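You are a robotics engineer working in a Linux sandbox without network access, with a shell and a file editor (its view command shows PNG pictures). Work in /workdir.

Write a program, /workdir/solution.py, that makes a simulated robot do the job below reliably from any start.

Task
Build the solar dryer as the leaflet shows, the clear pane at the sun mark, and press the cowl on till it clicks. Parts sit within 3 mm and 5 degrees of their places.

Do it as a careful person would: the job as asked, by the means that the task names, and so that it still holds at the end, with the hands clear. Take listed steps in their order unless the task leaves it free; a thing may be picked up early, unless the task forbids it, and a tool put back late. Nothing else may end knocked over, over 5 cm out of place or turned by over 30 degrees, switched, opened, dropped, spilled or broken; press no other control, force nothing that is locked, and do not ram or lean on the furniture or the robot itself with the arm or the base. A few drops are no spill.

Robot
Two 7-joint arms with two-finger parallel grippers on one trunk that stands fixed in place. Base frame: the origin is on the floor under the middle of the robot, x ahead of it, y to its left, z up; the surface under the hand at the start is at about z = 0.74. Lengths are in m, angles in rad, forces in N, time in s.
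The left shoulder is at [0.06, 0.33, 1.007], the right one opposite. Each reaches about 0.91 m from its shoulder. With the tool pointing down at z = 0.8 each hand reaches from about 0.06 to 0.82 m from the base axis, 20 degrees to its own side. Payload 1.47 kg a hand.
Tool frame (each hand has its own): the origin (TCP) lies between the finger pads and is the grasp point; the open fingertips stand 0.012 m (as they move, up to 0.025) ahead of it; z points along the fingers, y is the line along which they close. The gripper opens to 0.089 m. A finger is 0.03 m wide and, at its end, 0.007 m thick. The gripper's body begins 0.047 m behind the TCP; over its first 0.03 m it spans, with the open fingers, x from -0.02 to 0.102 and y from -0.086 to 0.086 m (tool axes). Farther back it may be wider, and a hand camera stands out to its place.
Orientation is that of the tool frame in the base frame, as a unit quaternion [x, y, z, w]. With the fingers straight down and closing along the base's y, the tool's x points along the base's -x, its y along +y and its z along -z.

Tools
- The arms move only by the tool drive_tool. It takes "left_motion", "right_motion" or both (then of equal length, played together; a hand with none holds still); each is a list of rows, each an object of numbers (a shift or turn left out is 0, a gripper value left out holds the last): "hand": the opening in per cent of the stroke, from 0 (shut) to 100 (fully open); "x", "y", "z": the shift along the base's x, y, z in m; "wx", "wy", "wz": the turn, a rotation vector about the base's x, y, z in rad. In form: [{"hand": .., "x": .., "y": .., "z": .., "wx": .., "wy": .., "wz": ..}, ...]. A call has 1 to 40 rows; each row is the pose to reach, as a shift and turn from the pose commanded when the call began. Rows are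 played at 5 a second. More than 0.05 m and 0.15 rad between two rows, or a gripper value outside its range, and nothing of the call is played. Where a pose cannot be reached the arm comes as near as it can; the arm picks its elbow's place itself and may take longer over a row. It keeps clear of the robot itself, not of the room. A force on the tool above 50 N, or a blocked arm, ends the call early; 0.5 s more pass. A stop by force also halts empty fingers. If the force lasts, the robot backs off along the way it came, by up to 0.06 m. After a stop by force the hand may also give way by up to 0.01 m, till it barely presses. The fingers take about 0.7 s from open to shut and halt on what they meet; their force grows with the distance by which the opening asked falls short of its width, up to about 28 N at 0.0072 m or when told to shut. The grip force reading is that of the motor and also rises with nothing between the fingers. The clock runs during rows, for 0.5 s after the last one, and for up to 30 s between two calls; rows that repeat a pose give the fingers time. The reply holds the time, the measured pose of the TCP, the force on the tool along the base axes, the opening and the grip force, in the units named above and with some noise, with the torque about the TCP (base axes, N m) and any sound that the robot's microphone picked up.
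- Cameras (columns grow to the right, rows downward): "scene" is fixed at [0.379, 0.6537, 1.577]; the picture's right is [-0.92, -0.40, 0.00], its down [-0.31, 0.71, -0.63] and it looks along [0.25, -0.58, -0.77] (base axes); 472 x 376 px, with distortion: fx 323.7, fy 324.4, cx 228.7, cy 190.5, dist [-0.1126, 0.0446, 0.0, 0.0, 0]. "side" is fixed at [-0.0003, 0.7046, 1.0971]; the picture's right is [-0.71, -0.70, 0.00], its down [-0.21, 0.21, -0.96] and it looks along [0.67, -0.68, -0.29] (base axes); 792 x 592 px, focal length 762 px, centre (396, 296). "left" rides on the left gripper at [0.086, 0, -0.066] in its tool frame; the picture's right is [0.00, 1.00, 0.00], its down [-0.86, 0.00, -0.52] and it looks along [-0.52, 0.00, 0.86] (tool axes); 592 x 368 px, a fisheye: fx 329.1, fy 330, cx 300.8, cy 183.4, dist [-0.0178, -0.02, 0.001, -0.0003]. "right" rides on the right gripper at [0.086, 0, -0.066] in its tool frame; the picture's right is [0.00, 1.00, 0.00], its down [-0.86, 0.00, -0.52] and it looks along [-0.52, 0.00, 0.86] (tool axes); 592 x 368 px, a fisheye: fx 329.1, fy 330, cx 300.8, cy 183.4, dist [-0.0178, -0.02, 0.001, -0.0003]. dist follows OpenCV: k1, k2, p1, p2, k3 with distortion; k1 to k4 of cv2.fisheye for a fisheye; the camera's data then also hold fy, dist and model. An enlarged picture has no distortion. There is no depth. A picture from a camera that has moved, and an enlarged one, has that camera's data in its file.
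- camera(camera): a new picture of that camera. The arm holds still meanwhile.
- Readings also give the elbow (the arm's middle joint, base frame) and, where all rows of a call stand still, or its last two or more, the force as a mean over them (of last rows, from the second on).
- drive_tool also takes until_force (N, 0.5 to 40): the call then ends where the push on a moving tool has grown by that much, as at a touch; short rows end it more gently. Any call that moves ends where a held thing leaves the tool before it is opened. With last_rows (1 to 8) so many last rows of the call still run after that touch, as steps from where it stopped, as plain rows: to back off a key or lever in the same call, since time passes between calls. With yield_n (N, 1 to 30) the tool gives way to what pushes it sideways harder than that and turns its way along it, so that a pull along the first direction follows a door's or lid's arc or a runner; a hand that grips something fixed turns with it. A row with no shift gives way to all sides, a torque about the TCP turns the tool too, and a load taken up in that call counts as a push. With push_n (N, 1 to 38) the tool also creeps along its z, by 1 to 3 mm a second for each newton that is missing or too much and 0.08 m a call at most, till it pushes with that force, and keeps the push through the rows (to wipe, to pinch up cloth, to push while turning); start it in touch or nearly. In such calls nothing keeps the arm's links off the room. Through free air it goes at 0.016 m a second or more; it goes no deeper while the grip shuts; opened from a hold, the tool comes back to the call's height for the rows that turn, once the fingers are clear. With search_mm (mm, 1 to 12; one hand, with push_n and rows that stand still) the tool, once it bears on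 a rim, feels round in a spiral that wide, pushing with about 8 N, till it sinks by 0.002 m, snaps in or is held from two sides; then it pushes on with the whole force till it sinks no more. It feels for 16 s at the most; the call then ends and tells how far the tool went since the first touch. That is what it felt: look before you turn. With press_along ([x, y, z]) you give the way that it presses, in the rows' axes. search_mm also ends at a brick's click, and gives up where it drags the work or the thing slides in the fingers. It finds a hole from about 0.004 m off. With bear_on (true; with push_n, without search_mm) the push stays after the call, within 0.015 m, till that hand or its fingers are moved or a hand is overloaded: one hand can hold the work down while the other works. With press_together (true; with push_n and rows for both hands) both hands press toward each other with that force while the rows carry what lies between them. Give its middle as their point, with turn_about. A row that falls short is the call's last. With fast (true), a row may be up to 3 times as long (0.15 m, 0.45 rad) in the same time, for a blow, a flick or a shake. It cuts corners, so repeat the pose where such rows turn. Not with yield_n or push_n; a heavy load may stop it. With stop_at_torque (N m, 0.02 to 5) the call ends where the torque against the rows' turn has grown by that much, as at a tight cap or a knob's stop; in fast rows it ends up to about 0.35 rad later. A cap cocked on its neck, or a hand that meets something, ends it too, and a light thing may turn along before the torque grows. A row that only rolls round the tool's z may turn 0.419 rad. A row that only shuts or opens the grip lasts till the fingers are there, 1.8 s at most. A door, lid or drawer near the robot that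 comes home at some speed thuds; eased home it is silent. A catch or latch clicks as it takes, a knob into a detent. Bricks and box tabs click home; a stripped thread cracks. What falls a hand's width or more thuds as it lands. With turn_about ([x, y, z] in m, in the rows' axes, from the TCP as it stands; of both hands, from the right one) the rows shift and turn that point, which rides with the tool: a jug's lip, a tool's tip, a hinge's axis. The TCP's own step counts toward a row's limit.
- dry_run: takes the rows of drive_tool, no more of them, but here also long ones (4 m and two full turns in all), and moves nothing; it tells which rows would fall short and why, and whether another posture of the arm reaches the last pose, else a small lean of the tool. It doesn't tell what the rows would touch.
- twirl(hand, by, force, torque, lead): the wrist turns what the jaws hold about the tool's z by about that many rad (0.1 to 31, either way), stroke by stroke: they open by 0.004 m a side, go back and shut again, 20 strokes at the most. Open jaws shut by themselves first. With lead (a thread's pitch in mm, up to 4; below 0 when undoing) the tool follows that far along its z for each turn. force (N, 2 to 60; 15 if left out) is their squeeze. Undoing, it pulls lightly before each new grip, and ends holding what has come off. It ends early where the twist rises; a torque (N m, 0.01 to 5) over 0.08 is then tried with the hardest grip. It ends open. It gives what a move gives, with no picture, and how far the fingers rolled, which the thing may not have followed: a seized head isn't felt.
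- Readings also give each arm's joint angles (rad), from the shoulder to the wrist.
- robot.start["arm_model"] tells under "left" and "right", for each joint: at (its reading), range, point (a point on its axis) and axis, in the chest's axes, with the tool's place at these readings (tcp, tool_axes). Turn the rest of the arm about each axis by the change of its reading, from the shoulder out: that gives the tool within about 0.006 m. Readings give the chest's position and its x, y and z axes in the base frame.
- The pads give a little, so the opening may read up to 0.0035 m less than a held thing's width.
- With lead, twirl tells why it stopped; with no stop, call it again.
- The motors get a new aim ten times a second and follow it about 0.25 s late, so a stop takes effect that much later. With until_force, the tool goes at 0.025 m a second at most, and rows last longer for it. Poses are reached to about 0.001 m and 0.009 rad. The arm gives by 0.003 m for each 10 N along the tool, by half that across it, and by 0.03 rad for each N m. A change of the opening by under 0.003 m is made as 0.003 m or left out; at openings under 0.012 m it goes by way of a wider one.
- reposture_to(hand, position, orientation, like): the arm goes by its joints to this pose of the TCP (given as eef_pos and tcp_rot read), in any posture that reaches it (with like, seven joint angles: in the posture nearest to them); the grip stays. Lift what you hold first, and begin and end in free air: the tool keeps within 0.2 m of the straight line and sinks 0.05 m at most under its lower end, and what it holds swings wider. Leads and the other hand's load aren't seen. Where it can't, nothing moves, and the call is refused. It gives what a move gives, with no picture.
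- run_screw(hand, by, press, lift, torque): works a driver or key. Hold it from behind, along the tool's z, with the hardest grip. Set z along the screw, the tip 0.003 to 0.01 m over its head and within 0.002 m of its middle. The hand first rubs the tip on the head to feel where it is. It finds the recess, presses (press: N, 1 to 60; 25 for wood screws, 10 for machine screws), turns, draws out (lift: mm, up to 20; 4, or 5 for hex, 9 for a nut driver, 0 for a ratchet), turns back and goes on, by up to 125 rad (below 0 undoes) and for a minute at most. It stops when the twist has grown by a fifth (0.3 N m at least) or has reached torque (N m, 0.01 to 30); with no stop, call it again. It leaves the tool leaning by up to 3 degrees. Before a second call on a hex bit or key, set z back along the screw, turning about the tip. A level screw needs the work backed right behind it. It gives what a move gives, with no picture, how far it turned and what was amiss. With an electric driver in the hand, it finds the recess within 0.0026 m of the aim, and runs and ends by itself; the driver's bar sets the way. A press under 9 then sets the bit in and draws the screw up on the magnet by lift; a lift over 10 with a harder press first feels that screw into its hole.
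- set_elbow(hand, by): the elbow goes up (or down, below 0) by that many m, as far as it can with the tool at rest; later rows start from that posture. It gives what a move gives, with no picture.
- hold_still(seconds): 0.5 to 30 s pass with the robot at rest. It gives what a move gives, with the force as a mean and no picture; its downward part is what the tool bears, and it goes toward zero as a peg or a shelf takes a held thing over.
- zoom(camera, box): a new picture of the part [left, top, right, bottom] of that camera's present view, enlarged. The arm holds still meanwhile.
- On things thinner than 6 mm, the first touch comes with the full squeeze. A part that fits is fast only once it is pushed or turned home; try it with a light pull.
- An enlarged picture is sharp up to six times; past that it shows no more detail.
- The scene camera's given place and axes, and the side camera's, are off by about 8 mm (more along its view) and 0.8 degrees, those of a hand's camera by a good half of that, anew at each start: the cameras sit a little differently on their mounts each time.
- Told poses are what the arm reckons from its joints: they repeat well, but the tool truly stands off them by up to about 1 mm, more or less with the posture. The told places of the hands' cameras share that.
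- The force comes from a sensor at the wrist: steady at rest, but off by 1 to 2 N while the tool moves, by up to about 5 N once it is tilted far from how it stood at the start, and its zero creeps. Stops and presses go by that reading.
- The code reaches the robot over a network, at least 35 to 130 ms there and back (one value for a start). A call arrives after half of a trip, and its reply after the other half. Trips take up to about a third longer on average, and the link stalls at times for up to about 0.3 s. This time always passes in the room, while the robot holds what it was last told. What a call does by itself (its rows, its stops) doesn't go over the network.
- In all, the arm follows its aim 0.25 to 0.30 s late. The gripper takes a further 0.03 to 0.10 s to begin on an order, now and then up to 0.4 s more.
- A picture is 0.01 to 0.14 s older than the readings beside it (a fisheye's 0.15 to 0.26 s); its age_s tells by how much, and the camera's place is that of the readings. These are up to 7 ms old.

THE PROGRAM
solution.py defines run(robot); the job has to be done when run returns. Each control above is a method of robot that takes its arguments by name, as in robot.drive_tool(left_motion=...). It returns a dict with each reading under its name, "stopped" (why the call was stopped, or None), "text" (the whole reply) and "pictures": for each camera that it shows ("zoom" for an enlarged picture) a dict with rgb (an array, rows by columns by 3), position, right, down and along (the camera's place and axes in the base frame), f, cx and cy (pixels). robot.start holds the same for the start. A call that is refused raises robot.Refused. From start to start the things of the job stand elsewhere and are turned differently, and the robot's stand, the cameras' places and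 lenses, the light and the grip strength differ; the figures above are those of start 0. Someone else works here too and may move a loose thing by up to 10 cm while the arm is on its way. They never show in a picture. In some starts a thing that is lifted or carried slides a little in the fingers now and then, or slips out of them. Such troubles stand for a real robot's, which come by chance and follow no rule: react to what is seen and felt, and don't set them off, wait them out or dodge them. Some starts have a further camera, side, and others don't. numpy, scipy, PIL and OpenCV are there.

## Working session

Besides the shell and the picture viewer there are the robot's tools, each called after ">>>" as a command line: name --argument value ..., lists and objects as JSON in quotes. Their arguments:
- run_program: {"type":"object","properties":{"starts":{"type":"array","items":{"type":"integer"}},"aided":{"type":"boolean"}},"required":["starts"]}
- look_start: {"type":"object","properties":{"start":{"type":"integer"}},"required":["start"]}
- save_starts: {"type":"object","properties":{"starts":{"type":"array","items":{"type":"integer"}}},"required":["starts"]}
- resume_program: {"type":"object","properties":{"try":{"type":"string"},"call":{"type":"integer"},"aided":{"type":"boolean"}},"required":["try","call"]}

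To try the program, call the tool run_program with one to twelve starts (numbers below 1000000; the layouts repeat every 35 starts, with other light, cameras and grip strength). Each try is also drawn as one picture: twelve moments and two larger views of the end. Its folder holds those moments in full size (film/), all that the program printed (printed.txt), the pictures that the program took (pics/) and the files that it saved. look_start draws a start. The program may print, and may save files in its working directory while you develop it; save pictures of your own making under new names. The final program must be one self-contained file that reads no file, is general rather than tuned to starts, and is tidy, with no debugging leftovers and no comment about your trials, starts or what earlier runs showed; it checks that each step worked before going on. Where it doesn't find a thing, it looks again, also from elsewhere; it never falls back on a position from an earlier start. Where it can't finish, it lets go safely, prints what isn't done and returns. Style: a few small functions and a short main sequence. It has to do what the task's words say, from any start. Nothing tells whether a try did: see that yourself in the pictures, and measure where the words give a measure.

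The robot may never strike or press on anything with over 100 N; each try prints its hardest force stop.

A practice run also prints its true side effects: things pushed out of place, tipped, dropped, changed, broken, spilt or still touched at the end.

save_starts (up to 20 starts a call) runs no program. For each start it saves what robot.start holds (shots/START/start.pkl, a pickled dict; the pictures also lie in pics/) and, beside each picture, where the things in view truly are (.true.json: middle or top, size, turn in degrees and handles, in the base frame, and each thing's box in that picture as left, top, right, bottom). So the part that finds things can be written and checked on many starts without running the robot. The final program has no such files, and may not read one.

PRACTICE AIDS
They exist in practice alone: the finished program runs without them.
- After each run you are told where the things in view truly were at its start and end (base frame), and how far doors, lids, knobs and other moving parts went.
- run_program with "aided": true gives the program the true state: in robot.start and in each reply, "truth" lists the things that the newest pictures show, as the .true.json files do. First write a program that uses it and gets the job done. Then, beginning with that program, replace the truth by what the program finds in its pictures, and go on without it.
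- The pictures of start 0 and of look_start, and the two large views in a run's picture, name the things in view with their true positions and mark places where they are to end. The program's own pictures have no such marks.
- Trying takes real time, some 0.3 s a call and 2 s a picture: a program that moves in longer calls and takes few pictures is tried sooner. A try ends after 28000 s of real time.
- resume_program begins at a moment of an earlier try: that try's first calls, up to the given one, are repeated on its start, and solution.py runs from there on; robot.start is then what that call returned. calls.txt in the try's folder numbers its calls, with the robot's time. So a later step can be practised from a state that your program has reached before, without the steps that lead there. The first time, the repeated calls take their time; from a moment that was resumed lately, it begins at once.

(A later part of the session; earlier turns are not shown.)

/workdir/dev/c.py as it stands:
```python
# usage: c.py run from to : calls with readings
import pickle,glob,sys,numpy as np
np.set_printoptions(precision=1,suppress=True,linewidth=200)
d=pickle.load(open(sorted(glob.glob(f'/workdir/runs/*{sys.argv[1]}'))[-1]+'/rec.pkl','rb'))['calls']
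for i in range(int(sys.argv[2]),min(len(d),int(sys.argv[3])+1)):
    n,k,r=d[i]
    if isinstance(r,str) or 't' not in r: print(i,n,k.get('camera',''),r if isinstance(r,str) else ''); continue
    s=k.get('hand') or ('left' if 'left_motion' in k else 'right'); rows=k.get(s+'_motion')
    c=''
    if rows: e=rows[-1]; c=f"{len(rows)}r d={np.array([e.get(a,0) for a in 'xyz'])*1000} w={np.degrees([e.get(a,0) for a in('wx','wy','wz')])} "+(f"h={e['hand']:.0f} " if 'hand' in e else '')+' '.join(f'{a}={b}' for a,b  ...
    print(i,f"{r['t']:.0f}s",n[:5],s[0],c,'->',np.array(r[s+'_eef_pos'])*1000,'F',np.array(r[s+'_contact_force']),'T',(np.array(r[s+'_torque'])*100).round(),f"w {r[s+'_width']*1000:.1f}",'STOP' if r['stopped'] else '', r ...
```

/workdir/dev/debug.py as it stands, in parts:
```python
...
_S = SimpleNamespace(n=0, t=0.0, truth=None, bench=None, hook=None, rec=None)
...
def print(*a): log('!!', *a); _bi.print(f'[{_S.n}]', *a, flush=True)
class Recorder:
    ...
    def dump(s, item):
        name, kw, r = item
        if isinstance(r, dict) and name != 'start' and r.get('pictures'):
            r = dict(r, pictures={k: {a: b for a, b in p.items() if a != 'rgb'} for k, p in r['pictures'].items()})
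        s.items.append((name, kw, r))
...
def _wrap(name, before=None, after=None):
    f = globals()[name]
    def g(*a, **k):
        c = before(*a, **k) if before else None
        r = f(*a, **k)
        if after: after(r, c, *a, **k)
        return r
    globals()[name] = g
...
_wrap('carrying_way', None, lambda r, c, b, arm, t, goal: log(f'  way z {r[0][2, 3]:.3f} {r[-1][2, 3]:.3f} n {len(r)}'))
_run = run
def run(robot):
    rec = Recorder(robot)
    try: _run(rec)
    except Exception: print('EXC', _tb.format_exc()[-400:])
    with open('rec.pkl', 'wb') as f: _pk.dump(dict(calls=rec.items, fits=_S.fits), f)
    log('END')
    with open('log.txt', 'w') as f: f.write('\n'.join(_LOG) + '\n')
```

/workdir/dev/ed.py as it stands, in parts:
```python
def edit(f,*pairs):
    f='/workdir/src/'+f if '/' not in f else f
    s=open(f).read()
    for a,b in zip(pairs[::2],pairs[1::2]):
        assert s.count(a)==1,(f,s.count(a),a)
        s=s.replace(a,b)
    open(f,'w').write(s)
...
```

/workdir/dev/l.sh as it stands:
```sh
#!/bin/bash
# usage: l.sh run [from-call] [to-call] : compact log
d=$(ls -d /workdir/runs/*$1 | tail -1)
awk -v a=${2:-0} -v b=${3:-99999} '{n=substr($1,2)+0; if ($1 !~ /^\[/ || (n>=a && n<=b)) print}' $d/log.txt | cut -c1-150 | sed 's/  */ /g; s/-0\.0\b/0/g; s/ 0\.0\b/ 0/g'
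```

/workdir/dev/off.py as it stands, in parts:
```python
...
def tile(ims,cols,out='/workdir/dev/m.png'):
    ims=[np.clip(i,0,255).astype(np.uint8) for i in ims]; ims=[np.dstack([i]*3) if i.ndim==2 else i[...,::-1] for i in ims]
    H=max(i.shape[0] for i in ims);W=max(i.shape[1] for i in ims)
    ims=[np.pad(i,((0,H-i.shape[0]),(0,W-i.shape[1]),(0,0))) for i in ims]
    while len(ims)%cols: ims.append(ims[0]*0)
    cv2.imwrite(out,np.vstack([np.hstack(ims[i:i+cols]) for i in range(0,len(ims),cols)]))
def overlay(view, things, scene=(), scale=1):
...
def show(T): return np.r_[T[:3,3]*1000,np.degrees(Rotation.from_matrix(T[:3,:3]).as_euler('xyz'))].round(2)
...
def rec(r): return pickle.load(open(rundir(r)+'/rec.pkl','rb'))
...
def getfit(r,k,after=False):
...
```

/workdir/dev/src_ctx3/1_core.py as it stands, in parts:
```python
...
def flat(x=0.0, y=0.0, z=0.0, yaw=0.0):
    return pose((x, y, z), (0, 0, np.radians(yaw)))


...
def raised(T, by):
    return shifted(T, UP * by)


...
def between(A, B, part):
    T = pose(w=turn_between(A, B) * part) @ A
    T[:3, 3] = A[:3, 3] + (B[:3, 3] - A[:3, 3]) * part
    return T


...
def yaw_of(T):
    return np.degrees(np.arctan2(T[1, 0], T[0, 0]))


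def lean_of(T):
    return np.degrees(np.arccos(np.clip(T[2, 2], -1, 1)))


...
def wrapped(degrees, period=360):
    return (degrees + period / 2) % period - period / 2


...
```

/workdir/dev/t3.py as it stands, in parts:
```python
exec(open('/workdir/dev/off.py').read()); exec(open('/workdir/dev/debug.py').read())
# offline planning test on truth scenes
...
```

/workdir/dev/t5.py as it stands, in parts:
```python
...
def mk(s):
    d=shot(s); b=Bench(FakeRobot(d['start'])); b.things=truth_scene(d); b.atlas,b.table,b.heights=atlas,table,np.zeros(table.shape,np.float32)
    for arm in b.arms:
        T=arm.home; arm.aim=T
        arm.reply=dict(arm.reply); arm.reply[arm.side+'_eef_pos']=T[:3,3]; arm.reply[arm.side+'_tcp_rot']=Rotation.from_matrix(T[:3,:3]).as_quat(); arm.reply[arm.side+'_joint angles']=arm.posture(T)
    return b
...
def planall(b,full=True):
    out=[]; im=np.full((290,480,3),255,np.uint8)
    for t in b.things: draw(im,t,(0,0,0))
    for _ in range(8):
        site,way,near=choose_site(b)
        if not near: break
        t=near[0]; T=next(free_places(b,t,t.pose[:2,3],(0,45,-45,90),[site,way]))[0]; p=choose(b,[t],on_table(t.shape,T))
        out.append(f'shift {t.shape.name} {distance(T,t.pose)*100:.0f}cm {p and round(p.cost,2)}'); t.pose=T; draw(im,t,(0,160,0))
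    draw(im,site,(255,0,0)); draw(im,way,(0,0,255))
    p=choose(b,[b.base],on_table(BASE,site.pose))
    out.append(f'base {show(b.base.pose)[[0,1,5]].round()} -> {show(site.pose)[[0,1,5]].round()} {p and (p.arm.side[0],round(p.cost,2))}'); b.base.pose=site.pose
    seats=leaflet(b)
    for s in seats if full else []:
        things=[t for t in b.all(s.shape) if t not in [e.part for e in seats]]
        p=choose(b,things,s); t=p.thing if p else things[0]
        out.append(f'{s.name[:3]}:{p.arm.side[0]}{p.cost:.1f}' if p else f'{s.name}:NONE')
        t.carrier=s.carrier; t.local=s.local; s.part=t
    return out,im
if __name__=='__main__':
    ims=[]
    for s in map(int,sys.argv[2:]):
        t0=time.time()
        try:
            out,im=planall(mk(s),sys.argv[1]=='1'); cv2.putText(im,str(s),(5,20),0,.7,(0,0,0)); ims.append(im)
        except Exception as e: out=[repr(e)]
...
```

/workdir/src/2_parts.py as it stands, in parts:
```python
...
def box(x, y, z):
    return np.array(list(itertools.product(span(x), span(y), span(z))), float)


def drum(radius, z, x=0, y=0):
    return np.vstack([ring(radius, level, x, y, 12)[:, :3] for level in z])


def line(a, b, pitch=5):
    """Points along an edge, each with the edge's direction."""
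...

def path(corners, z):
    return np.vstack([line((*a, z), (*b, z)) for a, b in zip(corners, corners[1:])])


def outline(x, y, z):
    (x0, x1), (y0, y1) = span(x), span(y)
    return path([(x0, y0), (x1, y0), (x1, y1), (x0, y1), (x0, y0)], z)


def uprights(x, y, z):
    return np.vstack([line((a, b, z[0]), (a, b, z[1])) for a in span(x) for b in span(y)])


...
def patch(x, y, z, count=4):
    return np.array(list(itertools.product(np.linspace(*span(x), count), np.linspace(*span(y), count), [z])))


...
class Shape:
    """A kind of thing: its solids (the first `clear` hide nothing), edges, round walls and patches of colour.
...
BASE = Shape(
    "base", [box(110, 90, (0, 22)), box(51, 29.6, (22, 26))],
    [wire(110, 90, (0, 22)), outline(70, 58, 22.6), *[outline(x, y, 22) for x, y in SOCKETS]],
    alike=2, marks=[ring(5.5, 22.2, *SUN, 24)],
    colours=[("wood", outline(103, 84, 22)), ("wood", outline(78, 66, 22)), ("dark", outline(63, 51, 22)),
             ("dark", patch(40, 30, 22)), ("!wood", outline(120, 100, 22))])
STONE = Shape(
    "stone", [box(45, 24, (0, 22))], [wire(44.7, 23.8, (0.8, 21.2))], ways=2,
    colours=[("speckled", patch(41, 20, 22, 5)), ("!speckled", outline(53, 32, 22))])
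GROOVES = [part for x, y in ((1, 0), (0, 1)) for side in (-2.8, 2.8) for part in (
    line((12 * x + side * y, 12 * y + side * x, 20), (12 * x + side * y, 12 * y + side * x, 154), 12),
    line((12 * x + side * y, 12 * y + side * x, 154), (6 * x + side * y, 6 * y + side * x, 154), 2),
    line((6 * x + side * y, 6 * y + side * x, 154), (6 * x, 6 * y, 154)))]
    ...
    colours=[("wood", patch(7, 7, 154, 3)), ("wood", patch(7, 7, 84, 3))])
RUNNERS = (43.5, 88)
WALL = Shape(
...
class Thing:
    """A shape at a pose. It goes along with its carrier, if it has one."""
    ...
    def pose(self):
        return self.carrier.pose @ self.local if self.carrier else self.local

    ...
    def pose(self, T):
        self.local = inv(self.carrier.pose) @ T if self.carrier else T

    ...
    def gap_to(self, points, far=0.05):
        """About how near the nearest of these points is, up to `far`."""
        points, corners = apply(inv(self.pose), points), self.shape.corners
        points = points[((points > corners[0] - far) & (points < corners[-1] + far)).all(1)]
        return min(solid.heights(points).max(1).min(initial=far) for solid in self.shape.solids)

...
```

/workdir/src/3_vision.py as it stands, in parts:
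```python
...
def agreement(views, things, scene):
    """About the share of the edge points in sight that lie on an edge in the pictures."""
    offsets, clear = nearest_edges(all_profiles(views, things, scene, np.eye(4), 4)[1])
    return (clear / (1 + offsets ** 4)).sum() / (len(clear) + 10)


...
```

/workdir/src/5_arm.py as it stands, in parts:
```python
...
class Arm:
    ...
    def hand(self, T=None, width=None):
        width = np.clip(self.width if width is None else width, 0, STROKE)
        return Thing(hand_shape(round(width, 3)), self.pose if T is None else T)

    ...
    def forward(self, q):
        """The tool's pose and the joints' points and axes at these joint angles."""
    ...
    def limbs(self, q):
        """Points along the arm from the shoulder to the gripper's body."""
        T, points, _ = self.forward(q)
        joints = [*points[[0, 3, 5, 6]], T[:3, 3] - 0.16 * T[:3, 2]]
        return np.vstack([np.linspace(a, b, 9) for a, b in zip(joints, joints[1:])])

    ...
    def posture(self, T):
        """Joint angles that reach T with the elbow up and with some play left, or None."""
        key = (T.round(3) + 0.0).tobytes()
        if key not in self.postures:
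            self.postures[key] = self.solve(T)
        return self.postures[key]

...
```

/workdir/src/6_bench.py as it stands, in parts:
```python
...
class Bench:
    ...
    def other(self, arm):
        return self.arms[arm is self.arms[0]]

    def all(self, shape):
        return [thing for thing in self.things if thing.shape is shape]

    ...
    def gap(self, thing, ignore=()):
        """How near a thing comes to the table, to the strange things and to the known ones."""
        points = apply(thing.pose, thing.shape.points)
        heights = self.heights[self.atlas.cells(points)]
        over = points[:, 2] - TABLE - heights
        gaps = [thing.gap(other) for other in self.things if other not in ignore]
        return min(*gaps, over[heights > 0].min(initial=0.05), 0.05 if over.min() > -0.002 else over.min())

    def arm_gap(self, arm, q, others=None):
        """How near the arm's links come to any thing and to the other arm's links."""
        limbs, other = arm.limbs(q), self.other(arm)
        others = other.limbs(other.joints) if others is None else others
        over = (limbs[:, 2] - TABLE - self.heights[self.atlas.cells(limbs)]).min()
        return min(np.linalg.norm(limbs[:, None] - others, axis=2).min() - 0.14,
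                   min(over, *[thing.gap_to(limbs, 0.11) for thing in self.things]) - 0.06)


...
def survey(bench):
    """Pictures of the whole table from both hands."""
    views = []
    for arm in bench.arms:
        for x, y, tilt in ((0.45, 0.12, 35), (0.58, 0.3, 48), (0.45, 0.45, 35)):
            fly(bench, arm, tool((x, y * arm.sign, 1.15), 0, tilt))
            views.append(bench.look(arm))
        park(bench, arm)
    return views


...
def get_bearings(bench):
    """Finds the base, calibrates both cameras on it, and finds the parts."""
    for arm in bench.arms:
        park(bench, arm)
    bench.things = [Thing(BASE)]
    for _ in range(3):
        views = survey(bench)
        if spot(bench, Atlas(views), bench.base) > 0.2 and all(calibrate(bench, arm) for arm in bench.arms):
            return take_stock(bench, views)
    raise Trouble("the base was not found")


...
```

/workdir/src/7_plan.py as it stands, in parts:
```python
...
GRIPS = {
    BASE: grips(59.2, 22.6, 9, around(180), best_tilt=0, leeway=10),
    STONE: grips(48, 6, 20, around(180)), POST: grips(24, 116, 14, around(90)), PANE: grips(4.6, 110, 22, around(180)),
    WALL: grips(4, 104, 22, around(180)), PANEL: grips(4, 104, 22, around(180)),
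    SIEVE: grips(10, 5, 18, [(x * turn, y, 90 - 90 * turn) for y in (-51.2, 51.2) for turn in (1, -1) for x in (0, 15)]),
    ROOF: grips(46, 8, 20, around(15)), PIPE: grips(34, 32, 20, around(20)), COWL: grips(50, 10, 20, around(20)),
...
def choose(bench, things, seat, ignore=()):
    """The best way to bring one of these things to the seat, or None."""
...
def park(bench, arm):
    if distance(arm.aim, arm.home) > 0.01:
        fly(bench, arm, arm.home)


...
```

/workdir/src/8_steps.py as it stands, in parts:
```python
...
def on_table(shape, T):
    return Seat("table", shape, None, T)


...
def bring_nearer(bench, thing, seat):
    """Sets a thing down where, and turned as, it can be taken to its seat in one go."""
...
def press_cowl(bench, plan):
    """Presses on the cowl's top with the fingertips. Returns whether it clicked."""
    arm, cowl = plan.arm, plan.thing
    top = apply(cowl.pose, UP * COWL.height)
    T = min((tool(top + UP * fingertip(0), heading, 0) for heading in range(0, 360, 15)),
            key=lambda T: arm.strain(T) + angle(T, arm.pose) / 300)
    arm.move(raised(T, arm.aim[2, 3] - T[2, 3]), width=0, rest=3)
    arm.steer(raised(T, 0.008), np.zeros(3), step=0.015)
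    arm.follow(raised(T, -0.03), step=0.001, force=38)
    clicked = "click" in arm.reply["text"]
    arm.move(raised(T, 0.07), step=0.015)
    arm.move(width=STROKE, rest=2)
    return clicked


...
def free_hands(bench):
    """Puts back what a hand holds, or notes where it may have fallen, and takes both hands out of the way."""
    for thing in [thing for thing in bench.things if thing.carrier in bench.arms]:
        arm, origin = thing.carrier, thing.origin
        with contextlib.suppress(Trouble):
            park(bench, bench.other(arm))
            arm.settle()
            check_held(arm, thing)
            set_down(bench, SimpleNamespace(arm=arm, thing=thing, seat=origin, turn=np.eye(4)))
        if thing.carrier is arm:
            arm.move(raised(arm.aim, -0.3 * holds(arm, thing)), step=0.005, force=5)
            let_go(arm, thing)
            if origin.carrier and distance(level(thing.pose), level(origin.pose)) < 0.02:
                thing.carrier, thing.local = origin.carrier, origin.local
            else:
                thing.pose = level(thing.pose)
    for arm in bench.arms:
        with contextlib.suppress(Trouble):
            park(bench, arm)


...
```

```bash
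cd /workdir && dev/l.sh 016_start4 44 226 | grep -v "fit#.*base" | grep -v -E "lookout|way z" | cut -c1-110 | tail -64
```

```text
[91 157s] MOUNT post
[91 157s] plan post left cost 0.26 pick [709. 453. 892.] hd 13 tilt 18 put [628. -74. 894.] hd -85
[95 161s] spot stand 0.65 688.4 446.1 740.0 0 0 12.5 moved 2
[96 161s] fit#82 stand + l 0.59 d= 0.9 -1.4 0 0 0 -0.2
[96 161s] fit#83 post l 0.77 d= 0 0.1 0 0 0 -0.1
[96 161s] plan post None
[96 161s] plan post left cost 0.14 pick [655. 440. 892.] hd 12 tilt 18 put [628. -74. 894.] hd -85
[98 164s] spot stand 0.62 687.8 447.6 740.0 0 0 -167.6 moved 1
[99 164s] fit#86 stand + l 0.65 d= 0.5 0.2 0 0 0 -0.1
[99 164s] fit#87 post l 0.74 d= 0 0.1 0 0.1 0 -0.1
[99 164s] plan post left cost 0.04 pick [655. 440. 892.] hd 12 tilt 18 put [623. -80. 894.] hd 5
[102 168s] fit#88 stand + l 0.78 d= 0.3 -0.1 0 0 0 0.2
[102 168s] fit#89 post l 0.72 d= 0.1 -0.1 0 0 0 -0.3
[104 174s] took, width 0.0241
[106 177s] drawn load 0.60
[116 194s] fit#93.. best post 0.79 d= -0.5 -0.1 0.2 -0.1 0 0.1
[122 205s] IN post True rel goal 0 -0.7 0.5 -0.1 0.1 0.1 F [0.4 0.3 0. ] calls 6
[127 209s] fit#100 post lr 0.88 d= -0.1 0.3 0.1 0.2 0.1 0.2
[127 209s] SEATED post True -0.1 -0.3 0.5 0 0.2 0.3
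[129 214s] MOUNT post
[129 214s] plan post left cost 0.27 pick [762. 464. 892.] hd 12 tilt 18 put [609. 90. 894.] hd 5
[132 218s] spot stand 0.64 687.6 447.7 740.0 0 0 -167.5 moved 1
[133 218s] fit#103 stand + l 0.73 d= 0.1 0.1 0 0 0 -0.2
[133 218s] fit#104 post l 0.77 d= 0 -0.2 0 0 0 0.2
[133 218s] plan post left cost 0.23 pick [763. 464. 892.] hd 12 tilt 18 put [614. 96. 894.] hd -85
[136 223s] fit#105 stand + l 0.77 d= 0.1 0 0 0 0 0.1
[136 223s] fit#106 post l 0.76 d= -0.1 -0.5 0 -0.2 0.1 0
[138 228s] took, width 0.0241
[140 232s] drawn load 0.30
[149 247s] fit#110.. best post 0.79 d= 0.7 0.1 0.3 0.1 -0.1 -0.2
[153 256s] IN post True rel goal 0.1 0.3 0.5 0 -0.1 0 F [-0.2 0. 0.6] calls 4
[158 260s] fit#117 post lr 0.86 d= 0 -0.2 -0.3 -0.1 0 -0.1
[158 260s] SEATED post True 0.1 0.1 0.3 0 -0.1 -0.1
[159 264s] MOUNT post
[159 264s] plan post left cost 0.16 pick [709. 452. 892.] hd 12 tilt 18 put [494. -92. 894.] hd 5
[162 268s] spot stand 0.69 687.6 447.9 740.0 0 0 -167.5 moved 0
[163 268s] fit#120 stand + l 0.73 d= 0.5 0.4 0 0 0 -0.2
[163 268s] fit#121 post l 0.72 d= -0.1 0 0 0 0 0
[163 268s] plan post left cost 0.01 pick [709. 452. 892.] hd 12 tilt 18 put [494. -92. 894.] hd 5
[166 272s] fit#122 stand + l 0.77 d= -0.1 -0.1 0 0 0 0.2
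[166 272s] fit#123 post l 0.74 d= -0.1 0 0 0 0 -0.1
[168 278s] took, width 0.0241
[170 281s] drawn load 0.20
[180 299s] fit#127.. best post 0.70 d= -0.1 -0.2 0.9 0.1 0 0.2
[187 311s] IN post True rel goal 0.4 -0.1 0.4 -0.1 -0.1 0.1 F [ 0.3 -0.2 -0.1] calls 7
[192 315s] fit#134 post lr 0.76 d= -0.2 -0.1 0 0 0.1 0.2
[192 315s] SEATED post True 0.2 -0.1 0.4 -0.1 0 0.3
[194 321s] MOUNT post
[194 321s] plan post left cost 0.27 pick [604. 429. 890.] hd 12 tilt 10 put [484. 81. 893.] hd -85
[197 326s] spot stand 0.56 687.6 448.1 740.0 0 0 -167.2 moved 1
[198 326s] fit#137 stand + l 0.74 d= 0.2 0.3 0 0 0 -0.1
[198 326s] fit#138 post l 0.75 d= 0 0.2 0 0.1 0 -0.1
[198 326s] plan post left cost 0.12 pick [604. 429. 890.] hd 13 tilt 10 put [484. 81. 893.] hd -85
[201 330s] fit#139 stand + l 0.75 d= 0.1 0.3 0 0 0 -0.2
[201 330s] fit#140 post l 0.75 d= 0 0 0 0 0 0
[203 336s] took, width 0.0241
[205 340s] drawn load 0.50
[213 352s] fit#144.. best post 0.66 d= -0.3 0.6 0.7 0.2 -0.2 0
[220 363s] IN post True rel goal -0.4 0.5 0.7 0 0.1 0.2 F [ 0.2 0. -0.4] calls 7
[225 367s] fit#151 post lr 0.71 d= -0.2 0 -0.4 0 0 -0.2
[225 367s] SEATED post False -0.6 0.5 0.3 -0.1 0 -90.0
[225 367s] !! the post does not sit right
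[226 373s] MOUNT right runner wall
[226 373s] plan right runner wall left cost 0.17 pick [724. 331. 879.] hd -5 tilt 18 put [558. -86. 895.] hd 5
```

```bash
cd /workdir && cat > dev/t6.py <<'EOF'
exec(open('/workdir/dev/off.py').read())
r=sys.argv[1]; ims=[]
for k in map(int,sys.argv[2:]):
    f=getfit(r,k,True); th=f.thing
    others=[o for o in f.scene if o is not th]
    sc=[agreement(f.views,[Thing(th.shape.marks,th.pose@flat(yaw=90*j))],others) for j in range(4)]
    print(k,f.n,show(th.pose),np.array(sc))
    ims+=[overlay(v,[Thing(th.shape.marks,th.pose)],others) for v in f.views]
tile(ims,3)
EOF
python dev/t6.py 016_start4 138 140 144 151
```

```text
138 198 [606.92 429.75 745.98   0.1    0.01  12.63] [0.58 0.08 0.42 0.77]
140 201 [606.73 429.69 745.94   0.12   0.03  12.44] [0.57 0.   0.4  0.75]
144 213 [484.63  78.89 777.92   0.07   0.05 -84.61] [0.6  0.01 0.59 0.76]
151 225 [484.28  78.45 747.49   0.05   0.08 -84.78] [0.65 0.05 0.65 0.87]
```

View /workdir/dev/m.png

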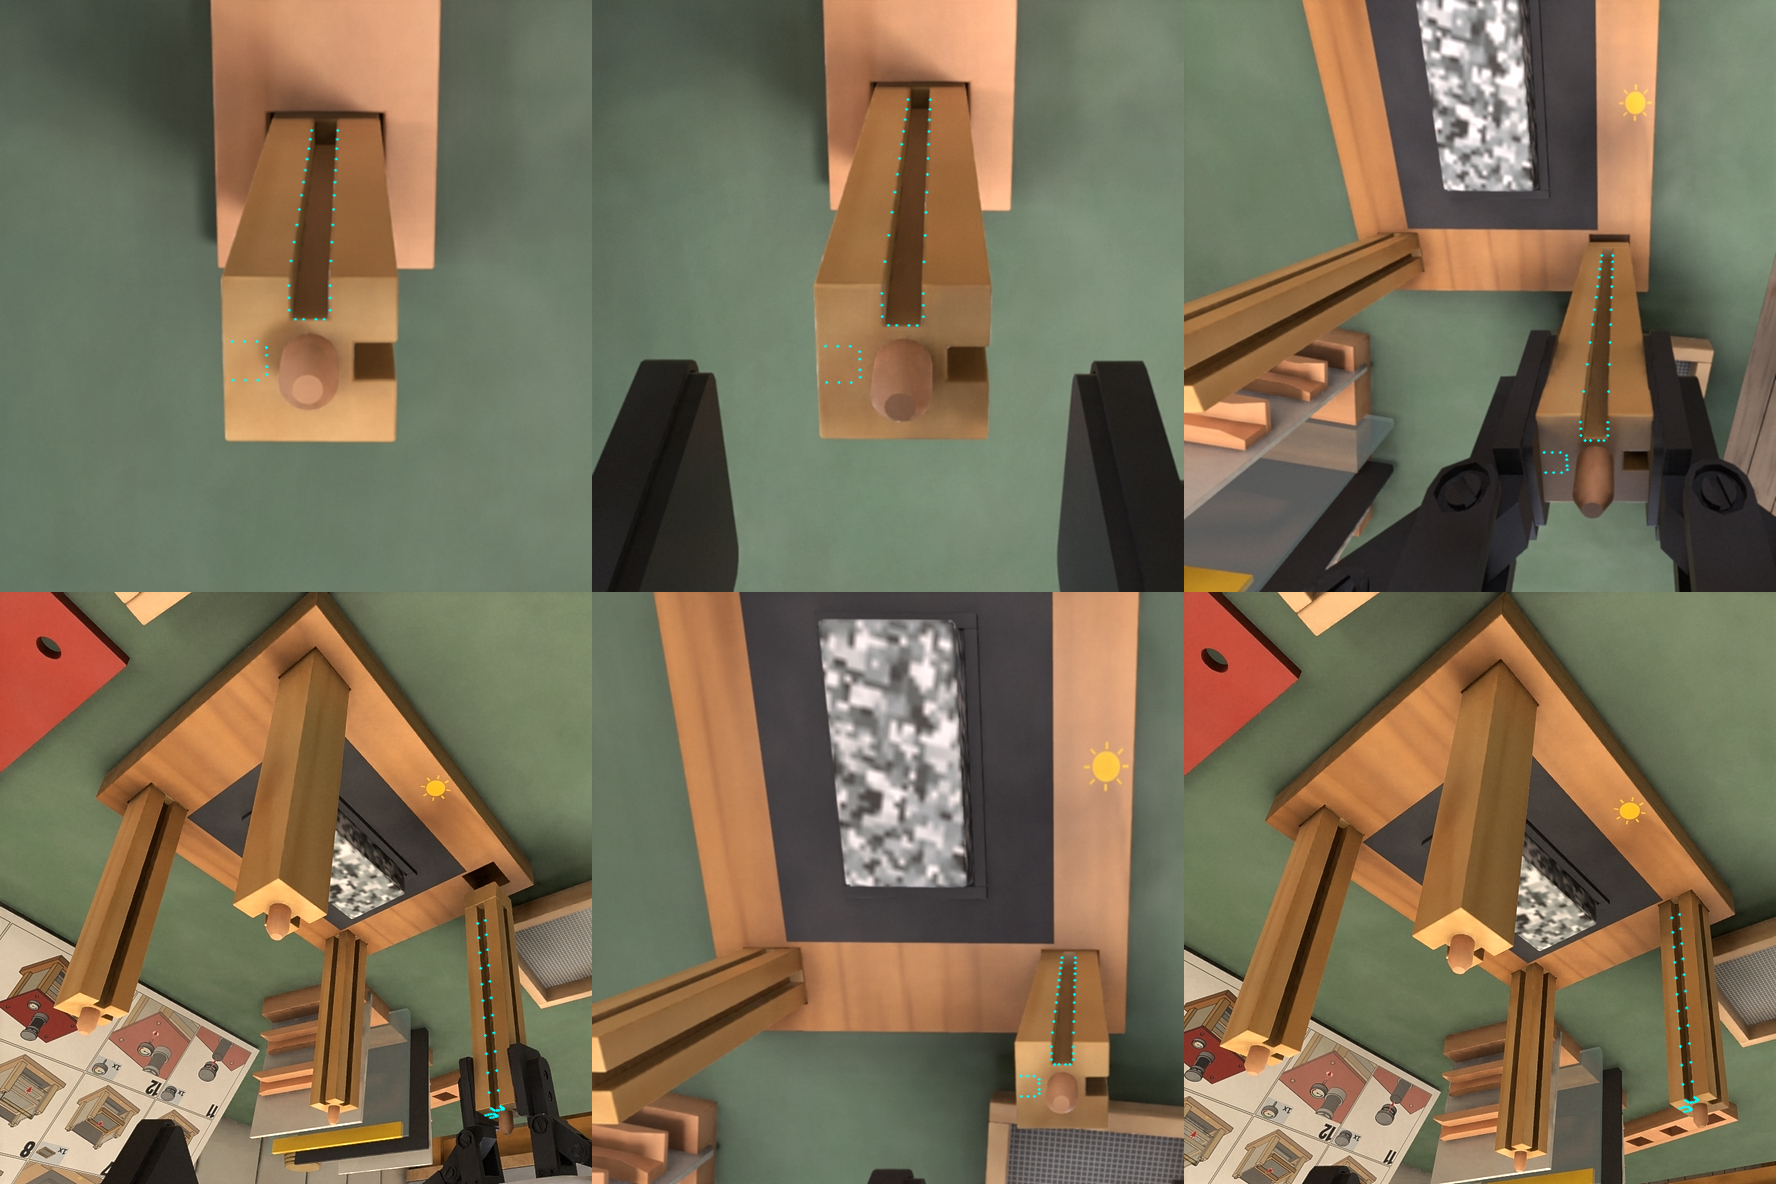

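```bash
cd /workdir && dev/l.sh 016_start0 236 300 | grep -v "fit#.*base" | cut -c1-170 | tail -24; python dev/c.py 016_start0 290 299 | cut -c1-200; dev/l.sh 016_start5 110 122 | cut -c1-120 | uniq -c | head -20
```

```text
[266 475s] fit#165 post l 0.31 d= 0 0 0 0 0 0
[266 475s] plan post left cost 0.95 pick [558. 62. 884.] hd -119 tilt 10 put [410. 42. 892.] hd -90
[268 480s] spot post 0.18 592.7 83.4 740.0 0 0 31.6 moved 43
[269 480s] fit#168 post + l 0.09 d= 5.3 -1.0 0 0 0 1.3
[269 480s] fit#169 post l 0.11 d= 0.1 1.4 0 0 0 0.1
[283 500s] spot post 0.12 596.2 610.3 740.0 0 0 32.8 moved 530
[283 500s] !! Trying again: the post was not found.
[285 504s] MOUNT post
[285 504s] plan post right cost 0.81 pick [586. 78. 884.] hd 33 tilt 10 put [410. 36. 892.] hd 90
[287 508s] spot post 0.24 524.7 54.1 740.0 0 0 148.6 moved 69
[288 508s] fit#176 post + r 0.27 d= 1.4 2.5 0 0 0 -0.9
[288 508s] fit#177 post r 0.27 d= 0.1 0 0 0 0 -0.2
[288 508s] plan post right cost 1.16 pick [520. 54. 884.] hd -33 tilt 10 put [410. 36. 892.] hd 90
[290 512s] spot post 0.27 566.4 135.2 740.0 0 0 33.9 moved 94
[291 512s] fit#180 post + r 0.21 d= 0.3 0.7 0 0 0 -1.4
[291 512s] fit#181 post r 0.21 d= 0 0 0 0 0 -0.2
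[291 512s] plan post right cost 1.12 pick [562. 131. 886.] hd 32 tilt 18 put [410. 33. 894.] hd 90
[293 516s] spot post 0.17 436.3 83.5 740.0 0 0 35.3 moved 140
[294 516s] fit#184 post + r 0.15 d= -1.9 0.2 0 0 0 -0.7
[294 516s] fit#185 post r 0.15 d= 0.1 0.3 0 0 0 -1.1
[296 518s] REFUSED reposture_to it found no way there; nothing moved
[298 520s] REFUSED reposture_to it found no way there; nothing moved
[299 522s] TEXT left hand out of reach, approached as far as the arm can: row 10 (row 10: the arm would meet the other arm; short by 0.011 m and 0
[299 522s] !! Trying again: the left arm did not get through.
290 camera right 
291 zoom right 
292 516s repos r  -> [ 562.4  131.6 1015.6] F [0.4 0.3 0.6] T [-6. 10. -1.] w 88.8  
293 camera right 
294 zoom right 
295 518s drive l 2r d=[ 0.  0. 70.] w=[0. 0. 0.]  -> [ 350.   520.4 1219.8] F [ 0.7  0.  -0.2] T [-2.  8.  0.] w 88.8  
296 reposture_to  it found no way there; nothing moved
297 520s repos l  -> [ 350.   520.5 1149.8] F [ 0.4  0.4 -0.1] T [-7.  5. -2.] w 88.8  
298 reposture_to  it found no way there; nothing moved
299 522s drive l 11r d=[ 100. -400.   70.] w=[  0. -10.   0.]  -> [ 438.4  166.1 1212.1] F [ 0.3  0.1 -0.1] T [-3.  2. -2.] w 88.8  
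      1 [113 223s] took, width 0.06
      1 [121 234s] spot base 0.73 520.3 -44.9 740.0 0 0 90.0 moved 0
      1 [122 234s] fit#80 base + l 0.92 d= -0.1 0 0 0 0 0
      1 [122 234s] fit#81 base l 0.92 d= 0 0 0 0 0 0
      1 [122 234s] site 520.3 -44.8 740.0 0 0 -90.0 []
      1 [122 234s] MOUNT stone
      3 [122 234s] plan stone None
      1 [122 234s] plan stone right cost 0.23 pick [477. 189. 772.] hd 149 tilt 10 put [520. -48. 795.] hd 90
      1 [122 234s] plan table None
      1 [122 234s] plan stone right cost 0.25 pick [472. 189. 772.] hd 14 tilt 10 put [520. -48. 795.] hd 90
      1 [122 234s] plan table None
      1 [122 234s] plan stone right cost 0.25 pick [472. 189. 772.] hd 14 tilt 10 put [520. -48. 795.] hd 90
      1 [122 234s] plan table None
      1 [122 234s] plan stone right cost 0.23 pick [477. 189. 772.] hd 149 tilt 10 put [520. -48. 795.] hd 90
      1 [122 234s] plan table None
      1 [122 234s] plan stone left cost 1.08 pick [650. 465. 770.] hd 14 tilt 0 put [520. -45. 792.] hd -90
      1 [122 234s] plan table None
      1 [122 234s] plan stone left cost 1.08 pick [650. 465. 770.] hd 14 tilt 0 put [520. -45. 792.] hd -90
      1 [122 234s] plan table None
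      1 [122 234s] plan stone left cost 0.41 pick [675. 465. 770.] hd 14 tilt 0 put [520. -45. 792.] hd -90
```

```bash
cd /workdir && cat > dev/t7.py <<'EOF'
import sys; __name__='x'
exec(open('/workdir/dev/t5.py').read())
b=mk(5); st=b.all(STONE)[0]; arm=b.arms[0]
for g,c in GRIPS[STONE].poses:
    pick=st.pose@g; q=arm.posture(pick); q2=arm.posture(raised(pick,.05))
    if abs(wrapped(yaw_of(pick)))<90:
        print(f'{180-lean_of(pick):.0f}', None if q is None else np.degrees(q).round(), q2 is not None, [round(b.gap(arm.hand(raised(pick,h),.068),[st]),3) for h in (0,.04,.1)], q is not None and round(b.arm_gap(arm,q),3), np.linalg.norm(pick[:3,3]-.247*pick[:3,2]-arm.points[0]).round(3))
print(arm.limits, arm.points, arm.axes)
EOF
python dev/t7.py
```

```text
0 None False [0.05, 0.05, 0.05] False 0.808
10 None False [0.05, 0.05, 0.05] False 0.764
18 None False [0.05, 0.05, 0.05] False 0.729
26 [  1.  68.   0.  51. -11.  36.  23.] True [np.float64(0.036), np.float64(0.045), 0.05] -0.006 0.697
34 [  0.  63.   0.  64. -23.  21.  34.] True [np.float64(0.02), np.float64(0.029), 0.05] -0.023 0.667
42 None False [np.float64(0.017), np.float64(0.02), np.float64(0.043)] False 0.64
50 None False [np.float64(0.006), np.float64(0.018), np.float64(0.033)] False 0.619
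[[-3.05  3.05]
 [-2.02  2.06]
 [-3.05  3.05]
 [-0.05  3.16]
 [-3.05  3.05]
 [-1.66  3.11]
 [-3.05  3.05]] [[0.06 0.33 1.01]
 [0.06 0.33 1.01]
 [0.   0.41 1.28]
 [0.04 0.38 1.3 ]
 [0.32 0.16 1.32]
 [0.32 0.16 1.32]
 [0.37 0.11 1.22]] [[ 0.    0.   -1.  ]
 [ 0.81  0.59  0.  ]
 [ 0.2  -0.27 -0.94]
 [ 0.62  0.78 -0.09]
 [-0.76  0.63  0.16]
 [ 0.64  0.77 -0.  ]
 [ 0.    0.    1.  ]]
```

```bash
cd /workdir && python - <<'EOF'
import sys; sys.path.insert(0,'dev'); from ed import *
between('2_parts.py','GROOVES = [','RUNNERS =','''GROOVES = [line((x, y, 20), (x, y, 154), 12) for x, y in ((12, -2.8), (12, 2.8), (-2.8, 12), (2.8, 12))]
NOTCH = [(12, -2.8), (6, -2.8), (6, 2.8), (12, 2.8)]
POST = Shape(
    "post", [box(12, 12, (0, 154)), drum(3.6, (154, 166))],
    [path([(12, -2.8), (12, -12), (-12, -12), (-12, 12), (-2.8, 12)], 154), path([(12, 2.8), (12, 12), (2.8, 12)], 154),
     uprights(12, 12, (0, 154)), outline(12, 12, 0), *GROOVES],
    alike=4, marks=[path(NOTCH, 154, 1.3), path([(y, x) for x, y in NOTCH], 154, 1.3)],
    colours=[("wood", patch(7, 7, 154, 3)), ("wood", patch(7, 7, 84, 3))])
''')
edit('2_parts.py','''def path(corners, z):
    return np.vstack([line((*a, z), (*b, z)) for''','''def path(corners, z, pitch=5):
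    return np.vstack([line((*a, z), (*b, z), pitch) for''')
edit('6_bench.py','''        """How near the arm's links come to any thing and to the other arm's links."""''',
'''        """How near the arm's links come to any thing and to the other arm, on the safe side: it picks its own elbow."""''',
'''                   min(over, *[thing.gap_to(limbs, 0.11) for thing in self.things]) - 0.06)''',
'''                   0.6 * (min(over, *[thing.gap_to(limbs, 0.13) for thing in self.things]) - 0.047))''',
'''    views = []
    for arm in bench.arms:
        for x, y, tilt''','''    views = []
    for arm in bench.arms:
        park(bench, bench.other(arm))
        for x, y, tilt''',
'''    for arm in bench.arms:
        park(bench, arm)
    bench.things = [Thing(BASE)]''','''    bench.things = [Thing(BASE)]''')
edit('5_arm.py','''        T, points, _ = self.forward(q)
        joints = [*points[[0, 3, 5, 6]], T[:3, 3] - 0.16 * T[:3, 2]]
''','''        T, points, axes = self.forward(q)
        joints = [*points[[0, 3, 5]], *(points[5] + np.outer([0.04, -0.04, 0], axes[5])), points[6],
                  T[:3, 3] - 0.16 * T[:3, 2]]
''')
edit('8_steps.py','''"click" in arm.reply["text"]''','''any(sound in arm.reply["text"] for sound in ("click", "snap"))''')
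edit('/workdir/dev/debug.py','''_pk.dump(dict(calls=rec.items, fits=_S.fits), f)''','''_pk.dump(dict(calls=rec.items, fits=_S.fits, ground=_S.ground), f)''',
'''_run = run
''','''_S.ground = None
def _stock(r, c, b, v): _S.ground = (b.table, b.heights)
_wrap('take_stock', None, _stock)
_run = run
''')
edit('/workdir/dev/t5.py','''        p=choose(b,things,s); t=p.thing if p else things[0]
''','''        p=choose(b,things,s); t=p.thing if p else things[0]
        if not p:
            def mv(b,t,T):
                q=choose(b,[t],on_table(t.shape,T))
                if q: out.append(f'[nearer {q.arm.side[0]}{q.cost:.1f} {show(T)[[0,1,5]].round()}]'); t.pose=T
                return q is not None
            globals()['move_to']=mv
            try: bring_nearer(b,t,s); p=choose(b,things,s)
            except Trouble: pass
''')
EOF
python dev/t6.py 016_start4 138 140 144 151 83 87 89 104 106 121 123 100 117 134; python dev/c.py 016_start10 527 531 t | cut -c1-700 | tail -32; (timeout 570 python dev/t5.py 1 $(seq 0 9) > dev/o1.txt &  timeout 570 python dev/t5.py 1 $(seq 10 19) > dev/o2.txt; wait); cat dev/o1.txt dev/o2.txt | sed 's/np.float64//g; s/base \[[^]]*\] -> //'
```

```text
138 198 [606.92 429.75 745.98   0.1    0.01  12.63] [0.38 0.07 0.42 0.69]
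140 201 [606.73 429.69 745.94   0.12   0.03  12.44] [0.34 0.   0.41 0.64]
144 213 [484.63  78.89 777.92   0.07   0.05 -84.61] [0.28 0.01 0.33 0.45]
151 225 [484.28  78.45 747.49   0.05   0.08 -84.78] [0.43 0.05 0.48 0.78]
83 96 [714.04 453.25 745.97   0.04   0.03  12.32] [0.67 0.42 0.03 0.32]
87 99 [660.29 441.3  745.98   0.08  -0.02 102.19] [0.68 0.31 0.03 0.38]
89 102 [660.08 441.43 745.98   0.08  -0.05 102.09] [0.63 0.24 0.   0.34]
104 133 [767.96 465.09 745.96  -0.02   0.01 -77.51] [0.69 0.38 0.08 0.42]
106 136 [767.34 465.15 745.94  -0.2    0.06 -77.4 ] [0.53 0.27 0.03 0.38]
121 163 [713.94 453.25 745.95   0.05   0.05  12.2 ] [0.67 0.39 0.03 0.35]
123 166 [713.94 453.48 745.95   0.07   0.07  12.3 ] [0.6  0.38 0.   0.28]
100 127 [630.35 -78.91 748.64  -0.05   0.07  95.54] [0.7  0.37 0.02 0.26]
117 158 [ 613.45   89.58  748.01    0.08   -0.09 -174.89] [0.82 0.52 0.04 0.44]
134 192 [500.48 -90.75 748.     0.04  -0.06   5.59] [0.75 0.34 0.02 0.39]
right_tcp_rot: [0.793, 0.609, 0.013, 0.004]
right_contact_force: [-1.1, 0.2, -0.3]
right_torque: [-0.04, -0.15, 0.01]
right_width: 0.0
right_gripper_force: 21.1
right_joint angles: [0.187, -0.037, 0.463, 1.688, 0.009, 1.461, -0.663]
right_elbow: [0.091, -0.2998, 1.302]
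right joints allow a turn about the tool's z of: [3.665, -2.269]
chest position: [0.0002, -0.0001, 1.007]
chest axes: [[1.0, 0.0, 0.0], [0.0, 1.0, 0.0], [0.0, 0.0, 1.0]]
531 939s drive r 3r d=[0. 0. 0.] w=[0. 0. 0.] h=100  -> [ 434.8  -42.  1105.2] F [-0.9  0.6  0. ] T [ -9. -13.   1.] w 88.9  t: 939.4
left_eef_pos: [0.2738, 0.0128, 1.092]
left_tcp_rot: [0.169, 0.953, -0.043, 0.247]
left_contact_force: [-0.4, 0.3, -0.1]
left_mean force: [-0.48, 0.31, -0.14]
left_torque: [-0.05, -0.05, 0.02]
left_width: 0.0889
left_gripper_force: 0.1
left_joint angles: [1.161, -0.625, 0.005, 2.386, -0.415, 1.056, -2.18]
left_elbow: [0.0079, 0.4479, 1.275]
right_eef_pos: [0.4348, -0.042, 1.1052]
right_tcp_rot: [0.792, 0.61, 0.013, 0.004]
right_contact_force: [-0.9, 0.6, 0.0]
right_mean force: [-0.98, 0.42, -0.01]
right_torque: [-0.09, -0.13, 0.01]
right_width: 0.0889
right_gripper_force: 0.0
right_joint angles: [0.185, -0.038, 0.461, 1.689, 0.01, 1.461, -0.667]
right_elbow: [0.091, -0.2998, 1.302]
right joints allow a turn about the tool's z of: [3.665, -2.269]
chest position: [0.0002, -0.0001, 1.007]
chest axes: [[1.0, 0.0, 0.0], [0.0, 1.0, 0.0], [0.0, 0.0, 1.0]]
0 shift sieve 19cm 0.25 [490. -45. -90.] ('r', (0.25)) sto:l0.6 pos:l0.7 pos:l0.7 pos:l0.2 pos:l0.3 rig:l0.2 lef:l0.2 bla:l0.4 low:l1.1 upp:r0.3 cle:l1.0 roo:r0.2 pip:r0.3 cow:r0.2 the:r0.3 (10s)
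1 [549. -58. -91.] ('l', (0.15)) sto:l0.3 pos:l0.9 pos:l0.8 pos:l0.2 pos:l0.3 rig:l0.3 lef:r0.3 bla:l0.9 low:l1.0 upp:r0.2 cle:l1.0 roo:r0.2 pip:r0.2 cow:r0.2 the:r0.2 (8s)
2 [ 505.  -90. -100.] ('r', (0.17)) sto:l0.3 pos:l0.9 pos:l0.9 pos:l0.2 pos:l0.3 rig:l0.3 lef:l0.2 bla:l0.7 low:r1.2 upp:l0.2 cle:r1.0 roo:r0.2 pip:r0.2 cow:r0.4 the:r1.0 (10s)
3 shift sieve 7cm 0.15 shift sieve 2cm 0.26 [490.  30. -90.] ('l', (0.25)) sto:l0.2 pos:l0.4 pos:l0.9 pos:l0.2 pos:l0.4 rig:l0.2 lef:l0.2 bla:l0.4 low:r1.0 upp:l0.3 cle:l1.0 roo:r0.2 pip:r0.2 cow:r0.2 the:r0.4 (11s)
4 [557.  -1. -85.] ('l', (0.15)) sto:l0.2 pos:l0.9 pos:l0.4 pos:l0.2 pos:l0.4 rig:l0.2 lef:l0.2 bla:l0.5 low:r0.9 upp:l0.2 cle:l0.9 roo:r0.2 pip:r0.2 cow:r0.2 the:r0.7 (9s)
5 shift sieve 36cm 0.42 [490. -45. -90.] ('r', (0.38)) sto:l1.2 pos:r0.5 pos:l0.8 pos:l0.2 pos:l0.3 rig:l0.2 lef:l0.2 bla:l0.4 low:r1.2 upp:l0.4 cle:l1.0 roo:r1.5 pip:r0.2 cow:r0.2 the:r0.6 (11s)
6 shift sieve 9cm 0.16 shift sieve 30cm 0.27 [505. -15. -90.] ('r', (0.26)) sto:l0.2 pos:l0.5 pos:l0.8 pos:l0.2 pos:l0.3 rig:l0.2 lef:l0.2 bla:l0.4 low:r1.0 upp:r0.4 cle:l1.0 roo:r0.4 pip:r0.2 cow:r0.2 the:r0.7 (12s)
7 [ 578. -117.  -95.] ('r', (0.15)) sto:r0.4 pos:l1.0 pos:l0.8 pos:l0.2 pos:l0.3 rig:r0.7 left runner wall:NONE bla:r0.5 low:l1.1 upp:r0.3 cle:r1.0 roo:r0.2 pip:l0.2 cow:r0.2 the:r0.7 (11s)
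8 shift stone 31cm 0.22 shift thermometer 12cm 0.16 [505. -60. -90.] ('r', (0.15)) sto:r0.2 pos:l1.2 pos:l0.7 pos:l0.2 pos:l0.4 rig:l0.2 lef:l0.2 bla:l0.5 low:r1.2 upp:r0.3 cle:l1.0 roo:r0.2 pip:r0.3 cow:r0.2 the:r0.6 (18s)
9 shift sieve 43cm 0.4 shift sieve 41cm 0.34 [ 490. -105.  -90.] ('r', (0.16)) sto:r0.3 pos:l0.9 pos:l0.7 pos:l0.2 pos:l0.3 rig:l0.3 lef:l0.2 bla:l0.5 low:r1.4 upp:l0.4 cle:l1.0 roo:r0.4 pip:r0.2 cow:r0.2 the:r0.8 (19s)
10 [580. -45. -80.] ('r', (0.35)) sto:l0.5 pos:l0.9 pos:l0.7 pos:l0.2 pos:l0.3 rig:r0.9 lef:l0.6 bla:r0.9 low:r1.0 upp:l0.3 cle:l1.0 roo:r0.2 pip:r0.2 cow:r0.2 the:r0.5 (10s)
11 shift sieve 48cm 0.29 shift sieve 46cm 0.3 [505. -90. -90.] ('r', (0.16)) sto:l0.5 pos:l0.9 pos:l0.4 pos:l0.2 pos:l0.3 rig:l0.4 lef:r0.9 bla:l0.6 low:l1.3 upp:r0.4 cle:l1.0 roo:r0.2 pip:r0.2 cow:r0.2 the:r0.4 (14s)
12 [505. -15. -90.] ('l', (0.15)) sto:r0.3 pos:l0.5 pos:l0.8 pos:l0.2 pos:l0.3 rig:l0.2 lef:l0.2 bla:l0.5 low:l1.0 upp:l0.5 cle:l1.0 roo:r0.2 pip:r0.2 cow:r0.2 the:r0.4 (8s)
13 [617.  -5. -90.] ('l', (0.15)) sto:l0.4 pos:l0.9 pos:l0.4 pos:l0.2 pos:l0.3 rig:l0.5 lef:l0.5 bla:l1.7 low:r1.1 upp:r0.3 cle:l1.0 roo:r0.2 pip:r0.2 cow:r0.2 the:r0.3 (9s)
14 [505. -15. -90.] ('r', (0.16)) sto:l0.6 pos:l0.5 pos:l0.3 pos:l0.2 pos:l0.2 rig:l0.2 lef:l0.2 bla:l0.5 low:l1.0 upp:r0.2 cle:l1.0 roo:r0.2 pip:r0.2 cow:r0.2 the:r1.4 (8s)
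15 shift sieve 31cm 0.39 [505. -45. -90.] ('l', (0.15)) sto:l0.8 pos:l0.9 pos:l0.8 pos:l0.2 pos:l0.3 rig:l0.2 lef:r0.5 bla:l0.4 low:r1.2 upp:r0.4 cle:l0.9 roo:r0.2 pip:r0.2 cow:r0.2 the:r0.4 (10s)
16 shift sieve 36cm 0.36 [460. -60. -90.] ('r', (0.27)) sto:r0.2 pos:l0.6 pos:l0.7 pos:l0.2 pos:l0.3 rig:l0.2 lef:r0.2 bla:l0.4 low:l1.4 upp:l0.4 cle:l1.0 roo:r0.2 pip:r0.2 cow:r0.2 the:r0.4 (12s)
17 [505.  15. -90.] ('r', (1.31)) sto:l1.2 pos:l0.4 pos:l0.8 pos:l0.2 pos:l0.3 rig:l0.2 lef:l0.2 bla:l0.5 low:l1.0 upp:r0.5 cle:l1.0 roo:r0.2 pip:r0.2 cow:r0.2 [nearer r0.8 [ 550. -335. -102.]] the:r0.4 (10s)
18 shift sieve 24cm 0.37 [ 505. -105.  -90.] ('r', (0.17)) sto:l0.6 pos:l0.9 pos:l0.7 pos:l0.2 pos:l0.3 rig:l0.5 lef:l0.2 bla:l0.6 low:l1.1 upp:r0.6 cle:l1.0 roo:r0.3 pip:r0.2 cow:r0.2 the:r0.5 (11s)
19 shift sieve 16cm 0.38 [505.   0. -90.] ('l', (0.17)) sto:l0.4 pos:l0.5 pos:l0.8 pos:l0.2 pos:l0.3 rig:l0.2 lef:l0.2 bla:l0.4 low:l1.0 upp:r0.3 cle:l1.0 roo:r0.2 pip:r0.2 cow:r0.2 the:r0.3 (10s)
```

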